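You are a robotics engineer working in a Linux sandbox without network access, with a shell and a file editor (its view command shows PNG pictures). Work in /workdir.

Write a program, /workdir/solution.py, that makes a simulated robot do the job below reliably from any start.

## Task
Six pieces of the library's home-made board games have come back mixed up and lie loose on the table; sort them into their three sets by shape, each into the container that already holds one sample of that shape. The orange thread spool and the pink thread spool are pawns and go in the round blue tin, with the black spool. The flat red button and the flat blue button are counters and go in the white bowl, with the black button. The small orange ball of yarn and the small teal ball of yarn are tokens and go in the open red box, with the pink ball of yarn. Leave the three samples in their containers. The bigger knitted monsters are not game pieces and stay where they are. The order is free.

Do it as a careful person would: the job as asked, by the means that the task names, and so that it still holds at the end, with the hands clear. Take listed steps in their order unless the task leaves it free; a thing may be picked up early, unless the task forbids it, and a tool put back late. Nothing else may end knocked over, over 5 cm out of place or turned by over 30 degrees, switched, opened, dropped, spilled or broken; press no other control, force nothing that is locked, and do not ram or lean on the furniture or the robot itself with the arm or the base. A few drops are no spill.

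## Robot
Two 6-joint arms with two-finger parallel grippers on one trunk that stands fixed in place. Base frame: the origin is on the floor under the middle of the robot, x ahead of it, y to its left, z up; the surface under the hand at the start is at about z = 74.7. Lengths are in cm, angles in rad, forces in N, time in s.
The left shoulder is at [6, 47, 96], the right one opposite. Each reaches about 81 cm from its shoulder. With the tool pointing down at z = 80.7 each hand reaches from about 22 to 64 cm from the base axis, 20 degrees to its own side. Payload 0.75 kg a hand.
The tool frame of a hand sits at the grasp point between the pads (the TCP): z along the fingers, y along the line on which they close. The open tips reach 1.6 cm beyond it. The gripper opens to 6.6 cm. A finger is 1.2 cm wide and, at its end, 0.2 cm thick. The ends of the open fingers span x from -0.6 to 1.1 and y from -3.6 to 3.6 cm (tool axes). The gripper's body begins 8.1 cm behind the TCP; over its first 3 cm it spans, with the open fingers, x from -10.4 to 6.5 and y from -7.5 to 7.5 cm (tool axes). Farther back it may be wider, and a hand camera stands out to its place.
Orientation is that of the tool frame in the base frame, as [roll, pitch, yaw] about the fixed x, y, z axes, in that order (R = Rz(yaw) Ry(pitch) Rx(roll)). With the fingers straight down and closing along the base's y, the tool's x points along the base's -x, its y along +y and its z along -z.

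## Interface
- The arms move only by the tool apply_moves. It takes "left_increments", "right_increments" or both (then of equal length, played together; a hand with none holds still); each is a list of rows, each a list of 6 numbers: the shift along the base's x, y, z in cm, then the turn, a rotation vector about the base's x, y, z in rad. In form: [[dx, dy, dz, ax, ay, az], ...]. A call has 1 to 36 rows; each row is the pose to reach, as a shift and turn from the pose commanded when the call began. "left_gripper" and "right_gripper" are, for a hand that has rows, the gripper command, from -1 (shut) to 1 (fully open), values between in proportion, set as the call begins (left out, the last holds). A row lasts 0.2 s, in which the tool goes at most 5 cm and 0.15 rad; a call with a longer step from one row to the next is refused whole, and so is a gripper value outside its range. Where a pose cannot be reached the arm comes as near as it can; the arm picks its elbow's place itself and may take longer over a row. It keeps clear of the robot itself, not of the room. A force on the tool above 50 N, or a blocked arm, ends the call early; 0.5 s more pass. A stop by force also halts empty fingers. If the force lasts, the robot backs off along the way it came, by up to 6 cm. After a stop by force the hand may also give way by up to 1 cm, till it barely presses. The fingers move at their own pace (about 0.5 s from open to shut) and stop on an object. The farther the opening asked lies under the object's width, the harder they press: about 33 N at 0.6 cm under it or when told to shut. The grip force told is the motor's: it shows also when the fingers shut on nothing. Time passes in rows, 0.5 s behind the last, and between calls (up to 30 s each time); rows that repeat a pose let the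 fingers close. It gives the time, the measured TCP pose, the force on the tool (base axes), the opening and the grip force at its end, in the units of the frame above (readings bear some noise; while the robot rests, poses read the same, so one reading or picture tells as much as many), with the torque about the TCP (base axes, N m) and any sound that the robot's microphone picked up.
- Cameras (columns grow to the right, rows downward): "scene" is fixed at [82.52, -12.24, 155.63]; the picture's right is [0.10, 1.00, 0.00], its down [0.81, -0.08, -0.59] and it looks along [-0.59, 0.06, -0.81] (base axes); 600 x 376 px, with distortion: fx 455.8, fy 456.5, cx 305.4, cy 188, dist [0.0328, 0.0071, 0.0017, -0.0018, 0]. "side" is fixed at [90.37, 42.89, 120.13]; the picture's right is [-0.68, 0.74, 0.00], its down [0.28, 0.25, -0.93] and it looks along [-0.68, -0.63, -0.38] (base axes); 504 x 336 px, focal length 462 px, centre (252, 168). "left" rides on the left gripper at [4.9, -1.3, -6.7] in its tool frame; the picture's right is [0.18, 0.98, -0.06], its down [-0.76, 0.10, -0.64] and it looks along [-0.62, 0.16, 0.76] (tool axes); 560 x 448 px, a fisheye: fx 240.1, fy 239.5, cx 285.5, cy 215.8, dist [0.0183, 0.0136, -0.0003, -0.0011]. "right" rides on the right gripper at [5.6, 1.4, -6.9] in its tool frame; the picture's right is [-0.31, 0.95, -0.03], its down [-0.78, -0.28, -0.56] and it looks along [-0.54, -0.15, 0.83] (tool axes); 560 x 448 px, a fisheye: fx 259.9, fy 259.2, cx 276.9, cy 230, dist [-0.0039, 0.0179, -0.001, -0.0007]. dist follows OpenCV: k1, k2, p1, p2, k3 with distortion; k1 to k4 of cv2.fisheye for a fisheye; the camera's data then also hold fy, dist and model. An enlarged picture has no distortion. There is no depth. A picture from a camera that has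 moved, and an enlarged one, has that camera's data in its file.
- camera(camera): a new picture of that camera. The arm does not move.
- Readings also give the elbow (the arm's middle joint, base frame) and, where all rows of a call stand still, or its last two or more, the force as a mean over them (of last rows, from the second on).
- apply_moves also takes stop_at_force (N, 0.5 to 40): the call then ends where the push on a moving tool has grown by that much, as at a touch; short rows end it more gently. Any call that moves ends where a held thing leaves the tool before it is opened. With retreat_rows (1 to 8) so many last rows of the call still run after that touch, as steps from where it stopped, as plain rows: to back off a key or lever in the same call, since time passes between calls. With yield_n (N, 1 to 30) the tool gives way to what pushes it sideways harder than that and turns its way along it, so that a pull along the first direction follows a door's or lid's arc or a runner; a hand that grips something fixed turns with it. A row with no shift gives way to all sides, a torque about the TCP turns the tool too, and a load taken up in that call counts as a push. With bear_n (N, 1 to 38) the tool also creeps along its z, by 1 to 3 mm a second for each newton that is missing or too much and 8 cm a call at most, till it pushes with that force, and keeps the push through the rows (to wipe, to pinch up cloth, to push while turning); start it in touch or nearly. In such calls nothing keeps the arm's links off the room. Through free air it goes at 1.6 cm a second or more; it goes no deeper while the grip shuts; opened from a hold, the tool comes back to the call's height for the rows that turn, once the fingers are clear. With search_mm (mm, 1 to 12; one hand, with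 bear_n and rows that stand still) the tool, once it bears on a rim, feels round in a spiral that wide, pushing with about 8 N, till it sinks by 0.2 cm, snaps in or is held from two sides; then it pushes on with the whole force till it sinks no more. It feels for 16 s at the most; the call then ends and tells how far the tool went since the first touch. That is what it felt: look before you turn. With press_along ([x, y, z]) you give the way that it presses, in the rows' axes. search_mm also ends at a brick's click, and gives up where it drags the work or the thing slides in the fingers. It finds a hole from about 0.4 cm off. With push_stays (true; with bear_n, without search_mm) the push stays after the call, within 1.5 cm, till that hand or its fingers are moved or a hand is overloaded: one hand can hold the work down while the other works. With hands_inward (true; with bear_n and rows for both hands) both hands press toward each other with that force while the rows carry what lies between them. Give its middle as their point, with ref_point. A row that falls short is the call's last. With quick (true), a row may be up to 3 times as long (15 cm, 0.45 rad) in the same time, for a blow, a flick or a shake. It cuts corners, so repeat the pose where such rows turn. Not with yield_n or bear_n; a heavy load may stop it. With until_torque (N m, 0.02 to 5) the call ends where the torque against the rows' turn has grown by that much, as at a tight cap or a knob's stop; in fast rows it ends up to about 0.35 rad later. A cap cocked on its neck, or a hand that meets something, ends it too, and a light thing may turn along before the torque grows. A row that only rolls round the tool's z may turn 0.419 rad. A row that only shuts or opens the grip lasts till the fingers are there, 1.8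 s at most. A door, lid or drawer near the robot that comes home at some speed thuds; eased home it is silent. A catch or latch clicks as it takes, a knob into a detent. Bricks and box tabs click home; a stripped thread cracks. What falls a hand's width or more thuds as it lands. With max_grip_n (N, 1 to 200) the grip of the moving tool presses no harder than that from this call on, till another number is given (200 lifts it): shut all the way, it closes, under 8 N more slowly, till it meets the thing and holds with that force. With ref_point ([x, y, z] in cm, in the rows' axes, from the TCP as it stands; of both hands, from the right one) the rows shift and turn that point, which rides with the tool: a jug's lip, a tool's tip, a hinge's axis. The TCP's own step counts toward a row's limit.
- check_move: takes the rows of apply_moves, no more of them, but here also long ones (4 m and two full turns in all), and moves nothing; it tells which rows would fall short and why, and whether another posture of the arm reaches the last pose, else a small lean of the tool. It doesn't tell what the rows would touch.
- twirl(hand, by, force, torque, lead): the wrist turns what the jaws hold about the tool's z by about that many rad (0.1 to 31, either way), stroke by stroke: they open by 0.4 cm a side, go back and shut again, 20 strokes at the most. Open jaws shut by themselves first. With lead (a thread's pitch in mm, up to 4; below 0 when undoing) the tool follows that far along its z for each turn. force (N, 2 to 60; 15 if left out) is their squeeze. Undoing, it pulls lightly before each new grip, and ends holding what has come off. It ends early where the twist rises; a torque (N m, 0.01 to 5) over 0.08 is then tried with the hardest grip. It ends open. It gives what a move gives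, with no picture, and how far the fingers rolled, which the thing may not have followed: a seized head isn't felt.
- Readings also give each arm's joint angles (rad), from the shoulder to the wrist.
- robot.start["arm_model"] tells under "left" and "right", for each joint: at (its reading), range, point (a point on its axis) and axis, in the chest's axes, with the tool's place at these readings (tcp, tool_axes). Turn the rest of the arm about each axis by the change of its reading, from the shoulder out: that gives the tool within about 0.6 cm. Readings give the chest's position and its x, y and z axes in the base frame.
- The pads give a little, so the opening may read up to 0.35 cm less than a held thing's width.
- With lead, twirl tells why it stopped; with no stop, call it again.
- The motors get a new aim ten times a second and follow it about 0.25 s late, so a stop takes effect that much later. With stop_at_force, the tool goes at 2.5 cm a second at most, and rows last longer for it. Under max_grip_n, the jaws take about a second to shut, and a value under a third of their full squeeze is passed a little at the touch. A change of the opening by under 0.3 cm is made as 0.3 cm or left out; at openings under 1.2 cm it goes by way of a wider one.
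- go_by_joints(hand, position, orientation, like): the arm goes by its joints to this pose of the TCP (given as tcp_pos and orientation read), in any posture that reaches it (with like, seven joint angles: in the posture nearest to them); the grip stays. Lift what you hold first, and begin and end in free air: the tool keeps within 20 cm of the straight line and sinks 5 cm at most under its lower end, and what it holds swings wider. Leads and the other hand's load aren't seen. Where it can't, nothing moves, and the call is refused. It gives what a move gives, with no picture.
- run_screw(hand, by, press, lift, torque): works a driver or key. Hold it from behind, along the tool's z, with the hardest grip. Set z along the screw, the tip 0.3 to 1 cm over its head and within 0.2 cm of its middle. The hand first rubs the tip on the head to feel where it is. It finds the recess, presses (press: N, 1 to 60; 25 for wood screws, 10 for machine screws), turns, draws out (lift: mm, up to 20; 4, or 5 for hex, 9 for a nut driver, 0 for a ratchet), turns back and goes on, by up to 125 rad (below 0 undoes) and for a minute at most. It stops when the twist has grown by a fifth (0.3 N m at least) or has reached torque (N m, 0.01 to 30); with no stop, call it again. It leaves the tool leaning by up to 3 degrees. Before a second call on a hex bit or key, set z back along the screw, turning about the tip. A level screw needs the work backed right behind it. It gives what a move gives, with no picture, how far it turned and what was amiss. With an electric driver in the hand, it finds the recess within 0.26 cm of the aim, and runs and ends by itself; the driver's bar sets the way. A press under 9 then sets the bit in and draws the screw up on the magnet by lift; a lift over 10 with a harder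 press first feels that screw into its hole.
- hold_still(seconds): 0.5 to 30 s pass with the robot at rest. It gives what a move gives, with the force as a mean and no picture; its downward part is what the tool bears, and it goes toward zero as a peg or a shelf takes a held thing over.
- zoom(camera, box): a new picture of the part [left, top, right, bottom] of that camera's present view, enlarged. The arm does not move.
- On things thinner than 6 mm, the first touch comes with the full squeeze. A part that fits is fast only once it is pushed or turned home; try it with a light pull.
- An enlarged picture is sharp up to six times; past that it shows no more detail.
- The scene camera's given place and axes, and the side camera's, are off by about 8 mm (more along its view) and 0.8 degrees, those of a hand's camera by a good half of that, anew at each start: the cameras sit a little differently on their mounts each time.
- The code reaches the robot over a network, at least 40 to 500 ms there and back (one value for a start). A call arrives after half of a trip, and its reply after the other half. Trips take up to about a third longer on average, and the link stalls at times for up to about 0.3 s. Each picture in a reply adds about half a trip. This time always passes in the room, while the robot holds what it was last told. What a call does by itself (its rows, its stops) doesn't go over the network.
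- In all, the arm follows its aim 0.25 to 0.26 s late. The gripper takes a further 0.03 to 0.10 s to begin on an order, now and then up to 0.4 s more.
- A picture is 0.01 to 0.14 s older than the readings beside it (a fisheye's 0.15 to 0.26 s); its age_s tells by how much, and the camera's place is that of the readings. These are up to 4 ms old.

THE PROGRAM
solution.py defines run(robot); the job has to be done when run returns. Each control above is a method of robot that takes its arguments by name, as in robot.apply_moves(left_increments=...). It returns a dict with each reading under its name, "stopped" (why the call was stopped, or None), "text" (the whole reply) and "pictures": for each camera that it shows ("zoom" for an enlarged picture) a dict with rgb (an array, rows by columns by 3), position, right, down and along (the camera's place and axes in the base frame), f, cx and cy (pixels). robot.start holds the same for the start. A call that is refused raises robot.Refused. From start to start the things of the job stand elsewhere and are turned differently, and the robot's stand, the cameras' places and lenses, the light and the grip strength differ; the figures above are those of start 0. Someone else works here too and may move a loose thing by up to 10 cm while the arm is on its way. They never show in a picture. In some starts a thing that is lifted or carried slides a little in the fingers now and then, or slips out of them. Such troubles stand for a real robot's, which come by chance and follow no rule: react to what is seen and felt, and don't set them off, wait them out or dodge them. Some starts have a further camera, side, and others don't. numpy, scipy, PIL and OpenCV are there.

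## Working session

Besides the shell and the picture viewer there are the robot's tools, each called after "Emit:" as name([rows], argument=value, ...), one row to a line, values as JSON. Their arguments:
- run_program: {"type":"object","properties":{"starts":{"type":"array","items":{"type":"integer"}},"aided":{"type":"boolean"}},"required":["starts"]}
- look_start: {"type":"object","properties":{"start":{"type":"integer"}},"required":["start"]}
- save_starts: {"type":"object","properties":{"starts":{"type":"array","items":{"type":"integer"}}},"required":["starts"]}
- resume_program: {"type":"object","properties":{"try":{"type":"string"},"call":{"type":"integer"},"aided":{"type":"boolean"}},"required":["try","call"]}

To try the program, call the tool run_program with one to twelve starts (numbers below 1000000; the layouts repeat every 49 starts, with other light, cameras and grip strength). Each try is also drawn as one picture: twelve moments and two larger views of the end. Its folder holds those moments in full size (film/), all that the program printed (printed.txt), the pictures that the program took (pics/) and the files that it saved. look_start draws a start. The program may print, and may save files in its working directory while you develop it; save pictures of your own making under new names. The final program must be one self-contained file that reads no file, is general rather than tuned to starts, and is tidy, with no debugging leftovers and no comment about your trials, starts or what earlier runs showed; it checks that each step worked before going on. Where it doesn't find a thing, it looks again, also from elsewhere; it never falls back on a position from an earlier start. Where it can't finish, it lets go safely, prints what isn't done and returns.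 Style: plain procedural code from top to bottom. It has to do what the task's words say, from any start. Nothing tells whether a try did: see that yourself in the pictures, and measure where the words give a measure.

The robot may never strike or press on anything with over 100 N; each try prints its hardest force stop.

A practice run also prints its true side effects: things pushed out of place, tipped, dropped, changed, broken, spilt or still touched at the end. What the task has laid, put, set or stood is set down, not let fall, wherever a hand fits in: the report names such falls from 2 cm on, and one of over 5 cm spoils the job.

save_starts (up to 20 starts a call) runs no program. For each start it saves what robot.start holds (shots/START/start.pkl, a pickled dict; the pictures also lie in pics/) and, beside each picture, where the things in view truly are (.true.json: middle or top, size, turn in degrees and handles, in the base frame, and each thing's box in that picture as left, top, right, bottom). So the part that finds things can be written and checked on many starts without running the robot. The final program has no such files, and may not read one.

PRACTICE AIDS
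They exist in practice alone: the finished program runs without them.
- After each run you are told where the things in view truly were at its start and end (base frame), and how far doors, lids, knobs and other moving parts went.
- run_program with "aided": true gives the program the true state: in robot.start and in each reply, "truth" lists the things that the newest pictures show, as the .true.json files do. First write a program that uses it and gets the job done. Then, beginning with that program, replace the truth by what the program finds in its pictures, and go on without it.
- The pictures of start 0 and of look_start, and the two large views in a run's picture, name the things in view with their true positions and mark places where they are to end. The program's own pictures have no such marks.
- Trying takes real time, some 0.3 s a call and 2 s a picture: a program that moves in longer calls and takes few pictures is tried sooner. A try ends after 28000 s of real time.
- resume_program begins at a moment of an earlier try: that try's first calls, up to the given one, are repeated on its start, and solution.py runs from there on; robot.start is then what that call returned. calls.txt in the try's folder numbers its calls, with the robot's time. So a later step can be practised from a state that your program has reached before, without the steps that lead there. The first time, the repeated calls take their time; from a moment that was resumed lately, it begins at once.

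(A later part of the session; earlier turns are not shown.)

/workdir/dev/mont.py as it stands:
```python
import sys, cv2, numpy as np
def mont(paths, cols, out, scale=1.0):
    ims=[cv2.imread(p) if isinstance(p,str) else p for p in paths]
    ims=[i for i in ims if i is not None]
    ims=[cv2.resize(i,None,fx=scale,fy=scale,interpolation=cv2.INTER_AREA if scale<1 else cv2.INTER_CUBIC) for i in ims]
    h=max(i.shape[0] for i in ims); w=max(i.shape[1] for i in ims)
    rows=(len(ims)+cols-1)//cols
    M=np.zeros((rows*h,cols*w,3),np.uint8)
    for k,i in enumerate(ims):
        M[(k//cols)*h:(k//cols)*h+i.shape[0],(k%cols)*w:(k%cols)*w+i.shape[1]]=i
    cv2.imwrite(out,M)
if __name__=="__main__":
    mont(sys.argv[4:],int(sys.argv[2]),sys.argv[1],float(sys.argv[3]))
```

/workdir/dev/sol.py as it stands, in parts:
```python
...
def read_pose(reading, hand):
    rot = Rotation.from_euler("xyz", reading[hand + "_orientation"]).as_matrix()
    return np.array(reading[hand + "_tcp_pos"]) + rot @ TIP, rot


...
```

```bash
cd /workdir && cat > dev/t_btn.py <<'E'
import sys,glob,re,pickle; sys.path.insert(0,'/workdir/dev')
import numpy as np, sol as S
np.set_printoptions(precision=2,suppress=True,linewidth=200)
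rows=[]
for d in sorted(sum([glob.glob('/workdir/runs/%s*'%a) for a in sys.argv[1:]],[])):
    try: log=pickle.load(open(d+'/log.pkl','rb'))
    except Exception: continue
    L=open(d+'/printed.txt').read().split('\n')
    for i,l in enumerate(L):
        m=re.match(r'#\d+ transfer t=\d+ (\w+) (\w+ \w+)',l)
        if m: hand,name=m.groups(); lean=float(re.search(r'lean (\S+)',L[i+1])[1])
        m=re.match(r'  #(\d+) touch_down (\w+) h (\S+)',l)
        if m and 'pick' in L[i+1]:
            n=int(m[1]); n2=int(re.match(r'  #(\d+)',L[i+1])[1])
            z=np.array([S.read_pose(log[k][2],hand)[0][2] if log[k][0]=='apply_moves' else np.nan for k in (n-3,n-2,n-1,n,n2)])
            F=np.array([log[k][2][hand+'_force'][2] if log[k][0]=='apply_moves' else np.nan for k in (n-3,n-2,n-1,n,n2)])
            rows.append((z[-1]-z[2],d[-16:],n,hand,name,lean,float(m[3]),z-z[2],F,n2-n,log[n2][2][hand+'_width'],log[n2+2][2].get(hand+'_width'),log[n][1][hand+'_increments'][-1][2]))
rows.sort(key=lambda r:-r[0])
print(len(rows),np.percentile([r[0] for r in rows],[10,25,50,75,90,97]),'regrips',sum(r[9]>1 for r in rows))
for r in rows[:14]+rows[60:64]: print('%.2f'%r[0],*r[1:-1],'ease %.2f'%r[-1])
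E
python dev/t_btn.py 013 014 015 016 020 021 024
```

```text
109 [-0.02 -0.01  0.    0.02  0.03  0.06] regrips 0
0.12 /021_start784745 245 left red button 0.0 0.14 [ 0.33  0.05  0.   -0.01  0.12] [ 2.2  3.4 12.4  7.4  3.1] 1 2.05 2.05 ease 0.47
0.09 /016_start597913 132 right red button 0.0 0.24 [0.24 0.05 0.   0.09 0.09] [ 7.6 15.4 31.2 -3.7  0.3] 1 2.05 2.05 ease 1.00
0.08 /016_start597913 159 right blue button 0.0 0.15 [0.18 0.02 0.   0.04 0.08] [ 7.3 14.9 21.6 -2.1  0.7] 1 2.05 2.05 ease 0.93
0.06 /015_start252802 126 right red button 0.0 -0.07 [0.22 0.03 0.   0.03 0.06] [ 6.4 11.2 21.  -2.2 -0.6] 1 2.05 2.05 ease 0.90
0.06 runs/014_start32 132 right blue button 0.0 0.02 [ 0.23  0.    0.   -0.01  0.06] [ 4.5  8.1 11.4  8.5  6.7] 1 2.05 2.05 ease 0.42
0.04 runs/013_start22 155 right blue button 0.0 0.01 [ 0.04 -0.    0.    0.03  0.04] [3.3 4.6 4.3 1.  1.9] 1 2.04 2.04 ease 1.00
0.04 /021_start858056 222 left red button 0.0 -0.06 [0.02 0.01 0.   0.   0.04] [ 7.4  9.1 14.4 11.5  8.4] 1 2.04 2.04 ease 0.57
0.04 /016_start396871 156 left blue button 0.0 0.26 [0.27 0.12 0.   0.02 0.04] [2.8 4.6 9.  4.5 2.8] 1 2.05 2.05 ease 0.30
0.04 runs/014_start26 169 right red button 0.0 0.16 [0.49 0.1  0.   0.   0.04] [4.2 5.4 9.2 6.2 2.9] 1 2.04 2.04 ease 0.31
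0.04 /020_start810328 129 right red button 0.0 0.22 [0.24 0.03 0.   0.03 0.04] [ 7.8 12.9 21.8 -4.  -0.3] 1 2.06 2.06 ease 0.94
0.03 /020_start810328 153 right blue button 0.0 0.16 [0.48 0.17 0.   0.02 0.03] [ 6.9  6.7 15.7 -3.2 -0.5] 1 2.04 2.04 ease 0.64
0.03 /021_start272321 273 left red button 0.12 0.33 [0.06 0.04 0.   0.01 0.03] [ 4.6  8.  11.7  7.6  4.6] 1 2.06 2.06 ease 0.50
0.03 /016_start182733 157 right red button 0.24 0.33 [0.17 0.01 0.   0.   0.03] [ 5.1  7.9 14.4  7.8  3.8] 1 2.07 2.07 ease 0.57
0.02 /015_start852016 128 right red button 0.0 0.19 [0.16 0.02 0.   0.01 0.02] [ 5.5  6.  12.8  5.   4. ] 1 2.07 2.07 ease 0.49
0.00 s/015_start84240 177 right blue button 0.0 0.11 [0.01 0.   0.   0.   0.  ] [5.6 8.2 9.8 4.6 6. ] 1 2.03 2.03 ease 0.50
0.00 /015_start400827 205 right blue button 0.0 0.21 [0.19 0.01 0.   0.01 0.  ] [ 3.9  6.6 11.8  6.   3.8] 1 2.03 2.03 ease 0.44
0.00 /015_start252802 151 right blue button 0.0 0.17 [ 0.21  0.    0.   -0.01  0.  ] [ 5.7  7.2 10.9  7.6  6. ] 1 2.05 2.05 ease 0.39
0.00 /021_start784745 138 left blue button 0.0 0.13 [0.3  0.01 0.   0.   0.  ] [ 7.2  8.2 14.8  6.7  8.4] 1 2.05 2.05 ease 0.59
```

```bash
cd /workdir && md5sum solution.py dev/final_v1.py dev/sol.py && grep -c harness solution.py
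```

```text
d1ca6f5d56c85610e5f132b56a0e11e5  solution.py
d1ca6f5d56c85610e5f132b56a0e11e5  dev/final_v1.py
d1ca6f5d56c85610e5f132b56a0e11e5  dev/sol.py
0
```

Emit:
run_program(starts=[490035,735044,245041,98046])

```text
start 490035: the program ran to its end; ended at 318 s after 185 calls; force stops 0; side effects: none; picture: runs/025_start490035/film.png
truly, at the start (base frame, cm): thread spool middle [29.4, 3.0, 78.2], turned -99.0 degrees; biscuit tin middle [45.6, -2.8, 79.5], turned -84.0 degrees; thread spool middle [31.3, -23.9, 78.2], turned 24.0 degrees; button middle [37.5, -48.2, 76.1], turned -153.0 degrees; bead bowl middle [49.6, -20.4, 78.1], turned -84.0 degrees; button middle [32.2, -15.3, 76.1], turned 90.0 degrees; yarn oddment middle [36.2, -17.4, 77.4]; gift box middle [49.5, -37.6, 80.8], turned -84.0 degrees; yarn oddment middle [36.2, -30.4, 77.4]; needle ring middle [59.9, 35.6, 91.1], turned to 0.0 degrees (shut 0.0, open 360.0); sharpener crank middle [54.1, 59.9, 87.1], turned to 0.0 degrees (shut 0.0, open 360.0); yarn oddment middle [49.5, -37.6, 77.6]; knitting mill crank middle [61.1, 24.3, 92.8], turned to 0.0 degrees (shut 0.0, open 360.0); eyeless monster topper middle [59.2, -47.9, 77.5], turned -135.0 degrees; shavings tray middle [52.0, 65.4, 78.3], turned -84.0 degrees; three-eyed monster topper middle [61.8, -35.8, 78.0], turned -87.0 degrees
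truly, at the end (base frame, cm): thread spool middle [49.0, 0.6, 78.5], turned -118.0 degrees; biscuit tin middle [45.6, -2.8, 79.5], turned -84.0 degrees; thread spool middle [42.9, -5.4, 78.5], turned 26.0 degrees; button middle [49.7, -20.4, 77.3], turned -122.0 degrees; bead bowl middle [49.6, -20.4, 78.1], turned -84.0 degrees; button middle [49.8, -20.5, 77.6], turned 70.0 degrees; yarn oddment middle [53.8, -37.3, 77.6]; gift box middle [49.5, -37.6, 80.8], turned -84.0 degrees; yarn oddment middle [48.6, -33.9, 77.7]; sharpener crank middle [54.1, 59.9, 87.1], turned to 0.0 degrees (shut 0.0, open 360.0); needle ring middle [59.9, 35.6, 91.1], turned to 0.0 degrees (shut 0.0, open 360.0); yarn oddment middle [49.5, -37.6, 77.6]; shavings tray middle [52.0, 65.4, 78.3], turned -84.0 degrees; eyeless monster topper middle [59.2, -47.9, 77.5], turned -135.0 degrees; knitting mill crank middle [61.1, 24.3, 92.8], turned to 0.0 degrees (shut 0.0, open 360.0); three-eyed monster topper middle [61.8, -35.8, 78.0], turned -87.0 degrees
truly, parts that move: needle ring turns from 0 (shut) to 360 (open) degrees: 0 at the start, 0 to 0 on the way, 0 at the end; sharpener crank turns from 0 (shut) to 360 (open) degrees: 0 at the start, 0 to 0 on the way, 0 at the end; knitting mill crank turns from 0 (shut) to 360 (open) degrees: 0 at the start, 0 to 0 on the way, 0 at the end; counter reset button slides from 0 (shut) to 4 (open) mm: -0 at the start, -0 to -0 on the way, -0 at the end; row counter button slides from 0 (shut) to 4 (open) mm: -0 at the start, -0 to -0 on the way, -0 at the end
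All six pieces are sorted.

start 735044: the program ran to its end; ended at 532 s after 320 calls; force stops 0; side effects: none; picture: runs/025_start735044/film.png
truly, at the start (base frame, cm): thread spool middle [36.6, 24.1, 77.0], turned 109.0 degrees; biscuit tin middle [51.7, 23.9, 78.5], turned -85.0 degrees; thread spool middle [43.9, -11.1, 77.0], turned -114.0 degrees; button middle [41.3, -14.8, 75.1], turned -55.0 degrees; bead bowl middle [55.4, 6.2, 77.1], turned -85.0 degrees; button middle [37.0, 9.8, 75.1], turned 113.0 degrees; yarn oddment middle [45.8, -0.5, 76.4]; gift box middle [55.1, -10.9, 79.6], turned -85.0 degrees; yarn oddment middle [42.6, 11.3, 76.4]; yarn oddment middle [55.1, -10.9, 76.6]; button middle [55.4, 6.2, 75.9], turned -85.0 degrees; thread spool middle [51.7, 23.9, 77.3], turned -85.0 degrees
truly, at the end (base frame, cm): thread spool middle [55.2, 21.9, 77.3], turned 102.0 degrees; biscuit tin middle [51.7, 23.9, 78.5], turned -85.0 degrees; thread spool middle [53.7, 27.7, 77.3], turned 33.0 degrees; button middle [55.7, 6.3, 76.6], turned -70.0 degrees; bead bowl middle [55.5, 6.2, 77.1], turned -85.0 degrees; button middle [55.8, 6.2, 76.3], turned 108.0 degrees; yarn oddment middle [51.2, -12.2, 76.7]; gift box middle [55.1, -10.9, 79.6], turned -85.0 degrees; yarn oddment middle [59.3, -10.5, 76.6]; thread spool middle [51.7, 23.9, 77.3], turned -85.0 degrees; knitted eye middle [66.6, -46.8, 76.3], turned -86.0 degrees; knitted eye middle [66.9, -51.0, 76.3], turned -36.0 degrees; knitted eye middle [67.2, -55.2, 76.3], turned 14.0 degrees
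truly, parts that move: counter reset button slides from 0 (shut) to 4 (open) mm: -0 at the start, -0 to -0 on the way, -0 at the end; knitting mill crank turns from 0 (shut) to 360 (open) degrees: 0 at the start, 0 to 0 on the way, 0 at the end; needle ring turns from 0 (shut) to 360 (open) degrees: 0 at the start, 0 to 0 on the way, 0 at the end; row counter button slides from 0 (shut) to 4 (open) mm: -0 at the start, -0 to -0 on the way, -0 at the end
All six pieces are sorted.

start 245041: the program ran to its end; ended at 290 s after 164 calls; force stops 0; side effects: none; picture: runs/025_start245041/film.png
truly, at the start (base frame, cm): thread spool middle [19.5, 73.3, 78.2], turned -135.0 degrees; biscuit tin middle [36.3, 75.6, 79.3], turned -44.0 degrees; thread spool middle [44.0, 46.2, 78.2], turned -167.0 degrees; button middle [52.4, 40.8, 76.1], turned 172.0 degrees; bead bowl middle [50.5, 64.5, 78.1], turned -44.0 degrees; button middle [33.5, 58.9, 76.1], turned -70.0 degrees; yarn oddment middle [54.0, 44.7, 77.4]; gift box middle [61.3, 51.1, 80.5], turned -44.0 degrees; yarn oddment middle [44.3, 58.0, 77.4]; counter reset button middle [19.3, 107.4, 92.3], slid to -0.0 (shut 0.0, open 0.4); knitting mill crank middle [31.3, 106.4, 92.7], turned to 0.0 degrees (shut 0.0, open 360.0); needle ring middle [23.2, 114.4, 91.1], turned to 0.0 degrees (shut 0.0, open 360.0); thread spool middle [36.3, 75.6, 78.5], turned -44.0 degrees
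truly, at the end (base frame, cm): thread spool middle [39.2, 78.9, 78.5], turned -109.0 degrees; biscuit tin middle [36.3, 75.6, 79.3], turned -44.0 degrees; thread spool middle [39.0, 72.5, 78.5], turned 148.0 degrees; button middle [50.5, 64.5, 77.3], turned 166.0 degrees; bead bowl middle [50.5, 64.5, 78.1], turned -44.0 degrees; button middle [50.5, 64.5, 77.6], turned -79.0 degrees; yarn oddment middle [63.6, 53.8, 77.6]; gift box middle [61.3, 51.1, 80.5], turned -44.0 degrees; yarn oddment middle [63.8, 48.8, 77.6]; button middle [50.5, 64.4, 76.9], turned -44.0 degrees; thread spool middle [36.3, 75.6, 78.5], turned -44.0 degrees; yarn oddment middle [61.3, 51.1, 77.6]
truly, parts that move: counter reset button slides from 0 (shut) to 4 (open) mm: -0 at the start, -0 to -0 on the way, -0 at the end; knitting mill crank turns from 0 (shut) to 360 (open) degrees: 0 at the start, 0 to 0 on the way, 0 at the end; needle ring turns from 0 (shut) to 360 (open) degrees: 0 at the start, 0 to 0 on the way, 0 at the end; row counter button slides from 0 (shut) to 4 (open) mm: -0 at the start, -0 to -0 on the way, -0 at the end
All six pieces are sorted.

start 98046: the program ran to its end; ended at 523 s after 300 calls; force stops 0; side effects: none; picture: runs/025_start98046/film.png
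truly, at the start (base frame, cm): thread spool middle [37.5, 29.5, 77.7], turned 144.0 degrees; biscuit tin middle [52.9, 25.6, 78.8], turned -85.0 degrees; thread spool middle [41.2, -2.5, 77.7], turned -62.0 degrees; button middle [42.6, -12.2, 75.8], turned -43.0 degrees; bead bowl middle [56.4, 7.8, 77.8], turned -85.0 degrees; button middle [41.8, 12.4, 75.8], turned -167.0 degrees; yarn oddment middle [45.6, 3.8, 77.0]; gift box middle [55.8, -9.3, 80.4], turned -85.0 degrees; yarn oddment middle [36.7, 11.7, 77.0]; yarn oddment middle [55.8, -9.3, 77.2]; button middle [56.4, 7.8, 76.5], turned -85.0 degrees; thread spool middle [52.9, 25.6, 78.0], turned -85.0 degrees
truly, at the end (base frame, cm): thread spool middle [56.3, 23.7, 78.0], turned -151.0 degrees; biscuit tin middle [52.9, 25.6, 78.8], turned -85.0 degrees; thread spool middle [53.5, 29.0, 78.0], turned 68.0 degrees; button middle [56.2, 7.8, 77.3], turned 8.0 degrees; bead bowl middle [56.4, 7.8, 77.8], turned -85.0 degrees; button middle [56.4, 7.6, 76.9], turned 162.0 degrees; yarn oddment middle [59.9, -9.0, 77.2]; gift box middle [55.8, -9.3, 80.4], turned -85.0 degrees; yarn oddment middle [57.2, -5.5, 77.3]; knitting mill crank middle [69.2, 52.1, 92.4], turned to 0.0 degrees (shut 0.0, open 360.0); thread spool middle [52.9, 25.6, 78.0], turned -85.0 degrees; needle ring middle [68.3, 63.5, 90.7], turned to 0.0 degrees (shut 0.0, open 360.0)
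truly, parts that move: knitting mill crank turns from 0 (shut) to 360 (open) degrees: 0 at the start, 0 to 0 on the way, 0 at the end; needle ring turns from 0 (shut) to 360 (open) degrees: 0 at the start, 0 to 0 on the way, 0 at the end; row counter button slides from 0 (shut) to 4 (open) mm: -0 at the start, -0 to -0 on the way, -0 at the end; counter reset button slides from 0 (shut) to 4 (open) mm: -0 at the start, -0 to -0 on the way, -0 at the end
All six pieces are sorted.
```

```bash
cd /workdir && python - <<'E'
import sys,glob; sys.path.insert(0,'dev')
import cv2
from mont import mont
ims=[]
for d in sorted(glob.glob('runs/02[235]_*')):
    im=cv2.imread(sorted(glob.glob(d+'/film/*.png'))[-1]); im=cv2.resize(im,(400,250),interpolation=cv2.INTER_AREA)
    cv2.putText(im,d[9:],(3,16),0,0.6,(0,255,255),1); ims.append(im)
mont(ims,4,'/tmp/m.png')
E
```

```text
(no output)
```

View /tmp/m.png

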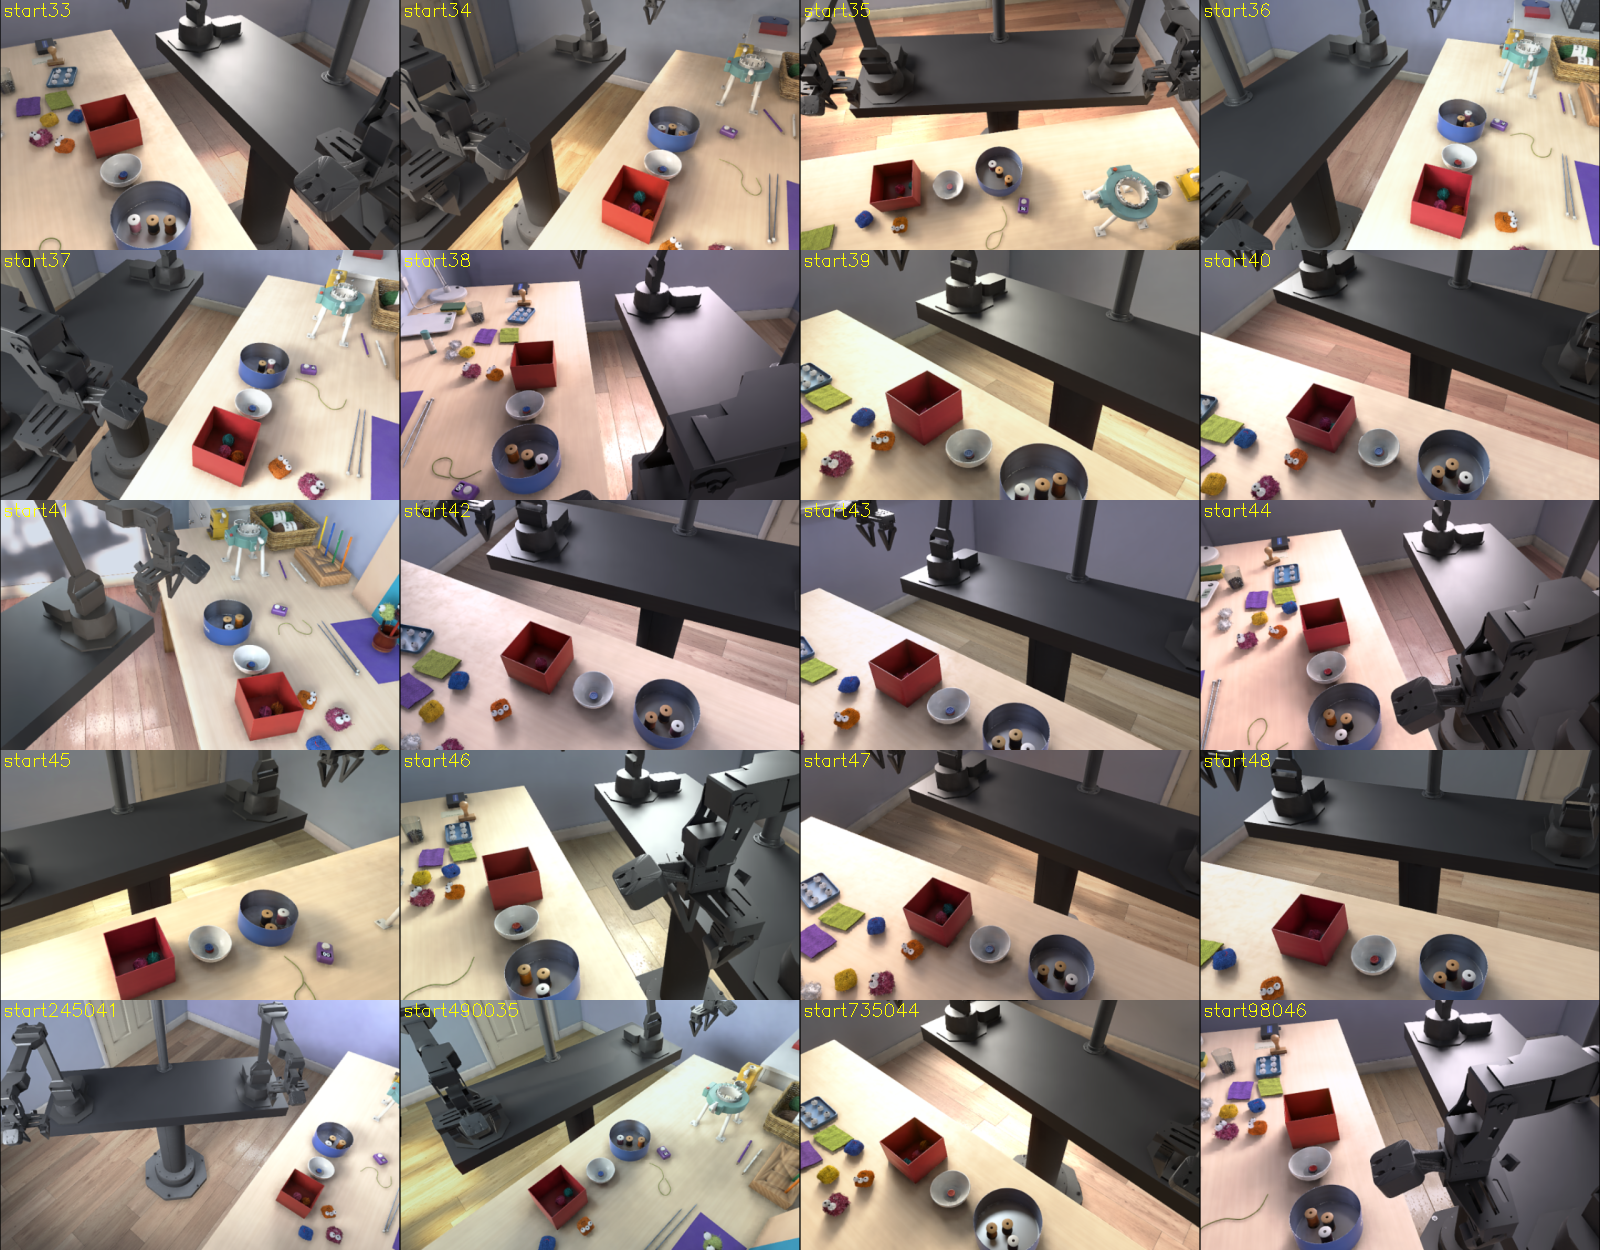

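```bash
cd /workdir && md5sum solution.py runs/02[235]_*/solution.py | awk '{print $1}' | sort | uniq -c; grep -c "truth\|pickle\|harness\|open(" solution.py; cat runs/02[235]_*/printed.txt | sort | uniq -c
```

```text
     21 d1ca6f5d56c85610e5f132b56a0e11e5
0
     20 All six pieces are sorted.
      2 The red button slipped from the fingers.
```

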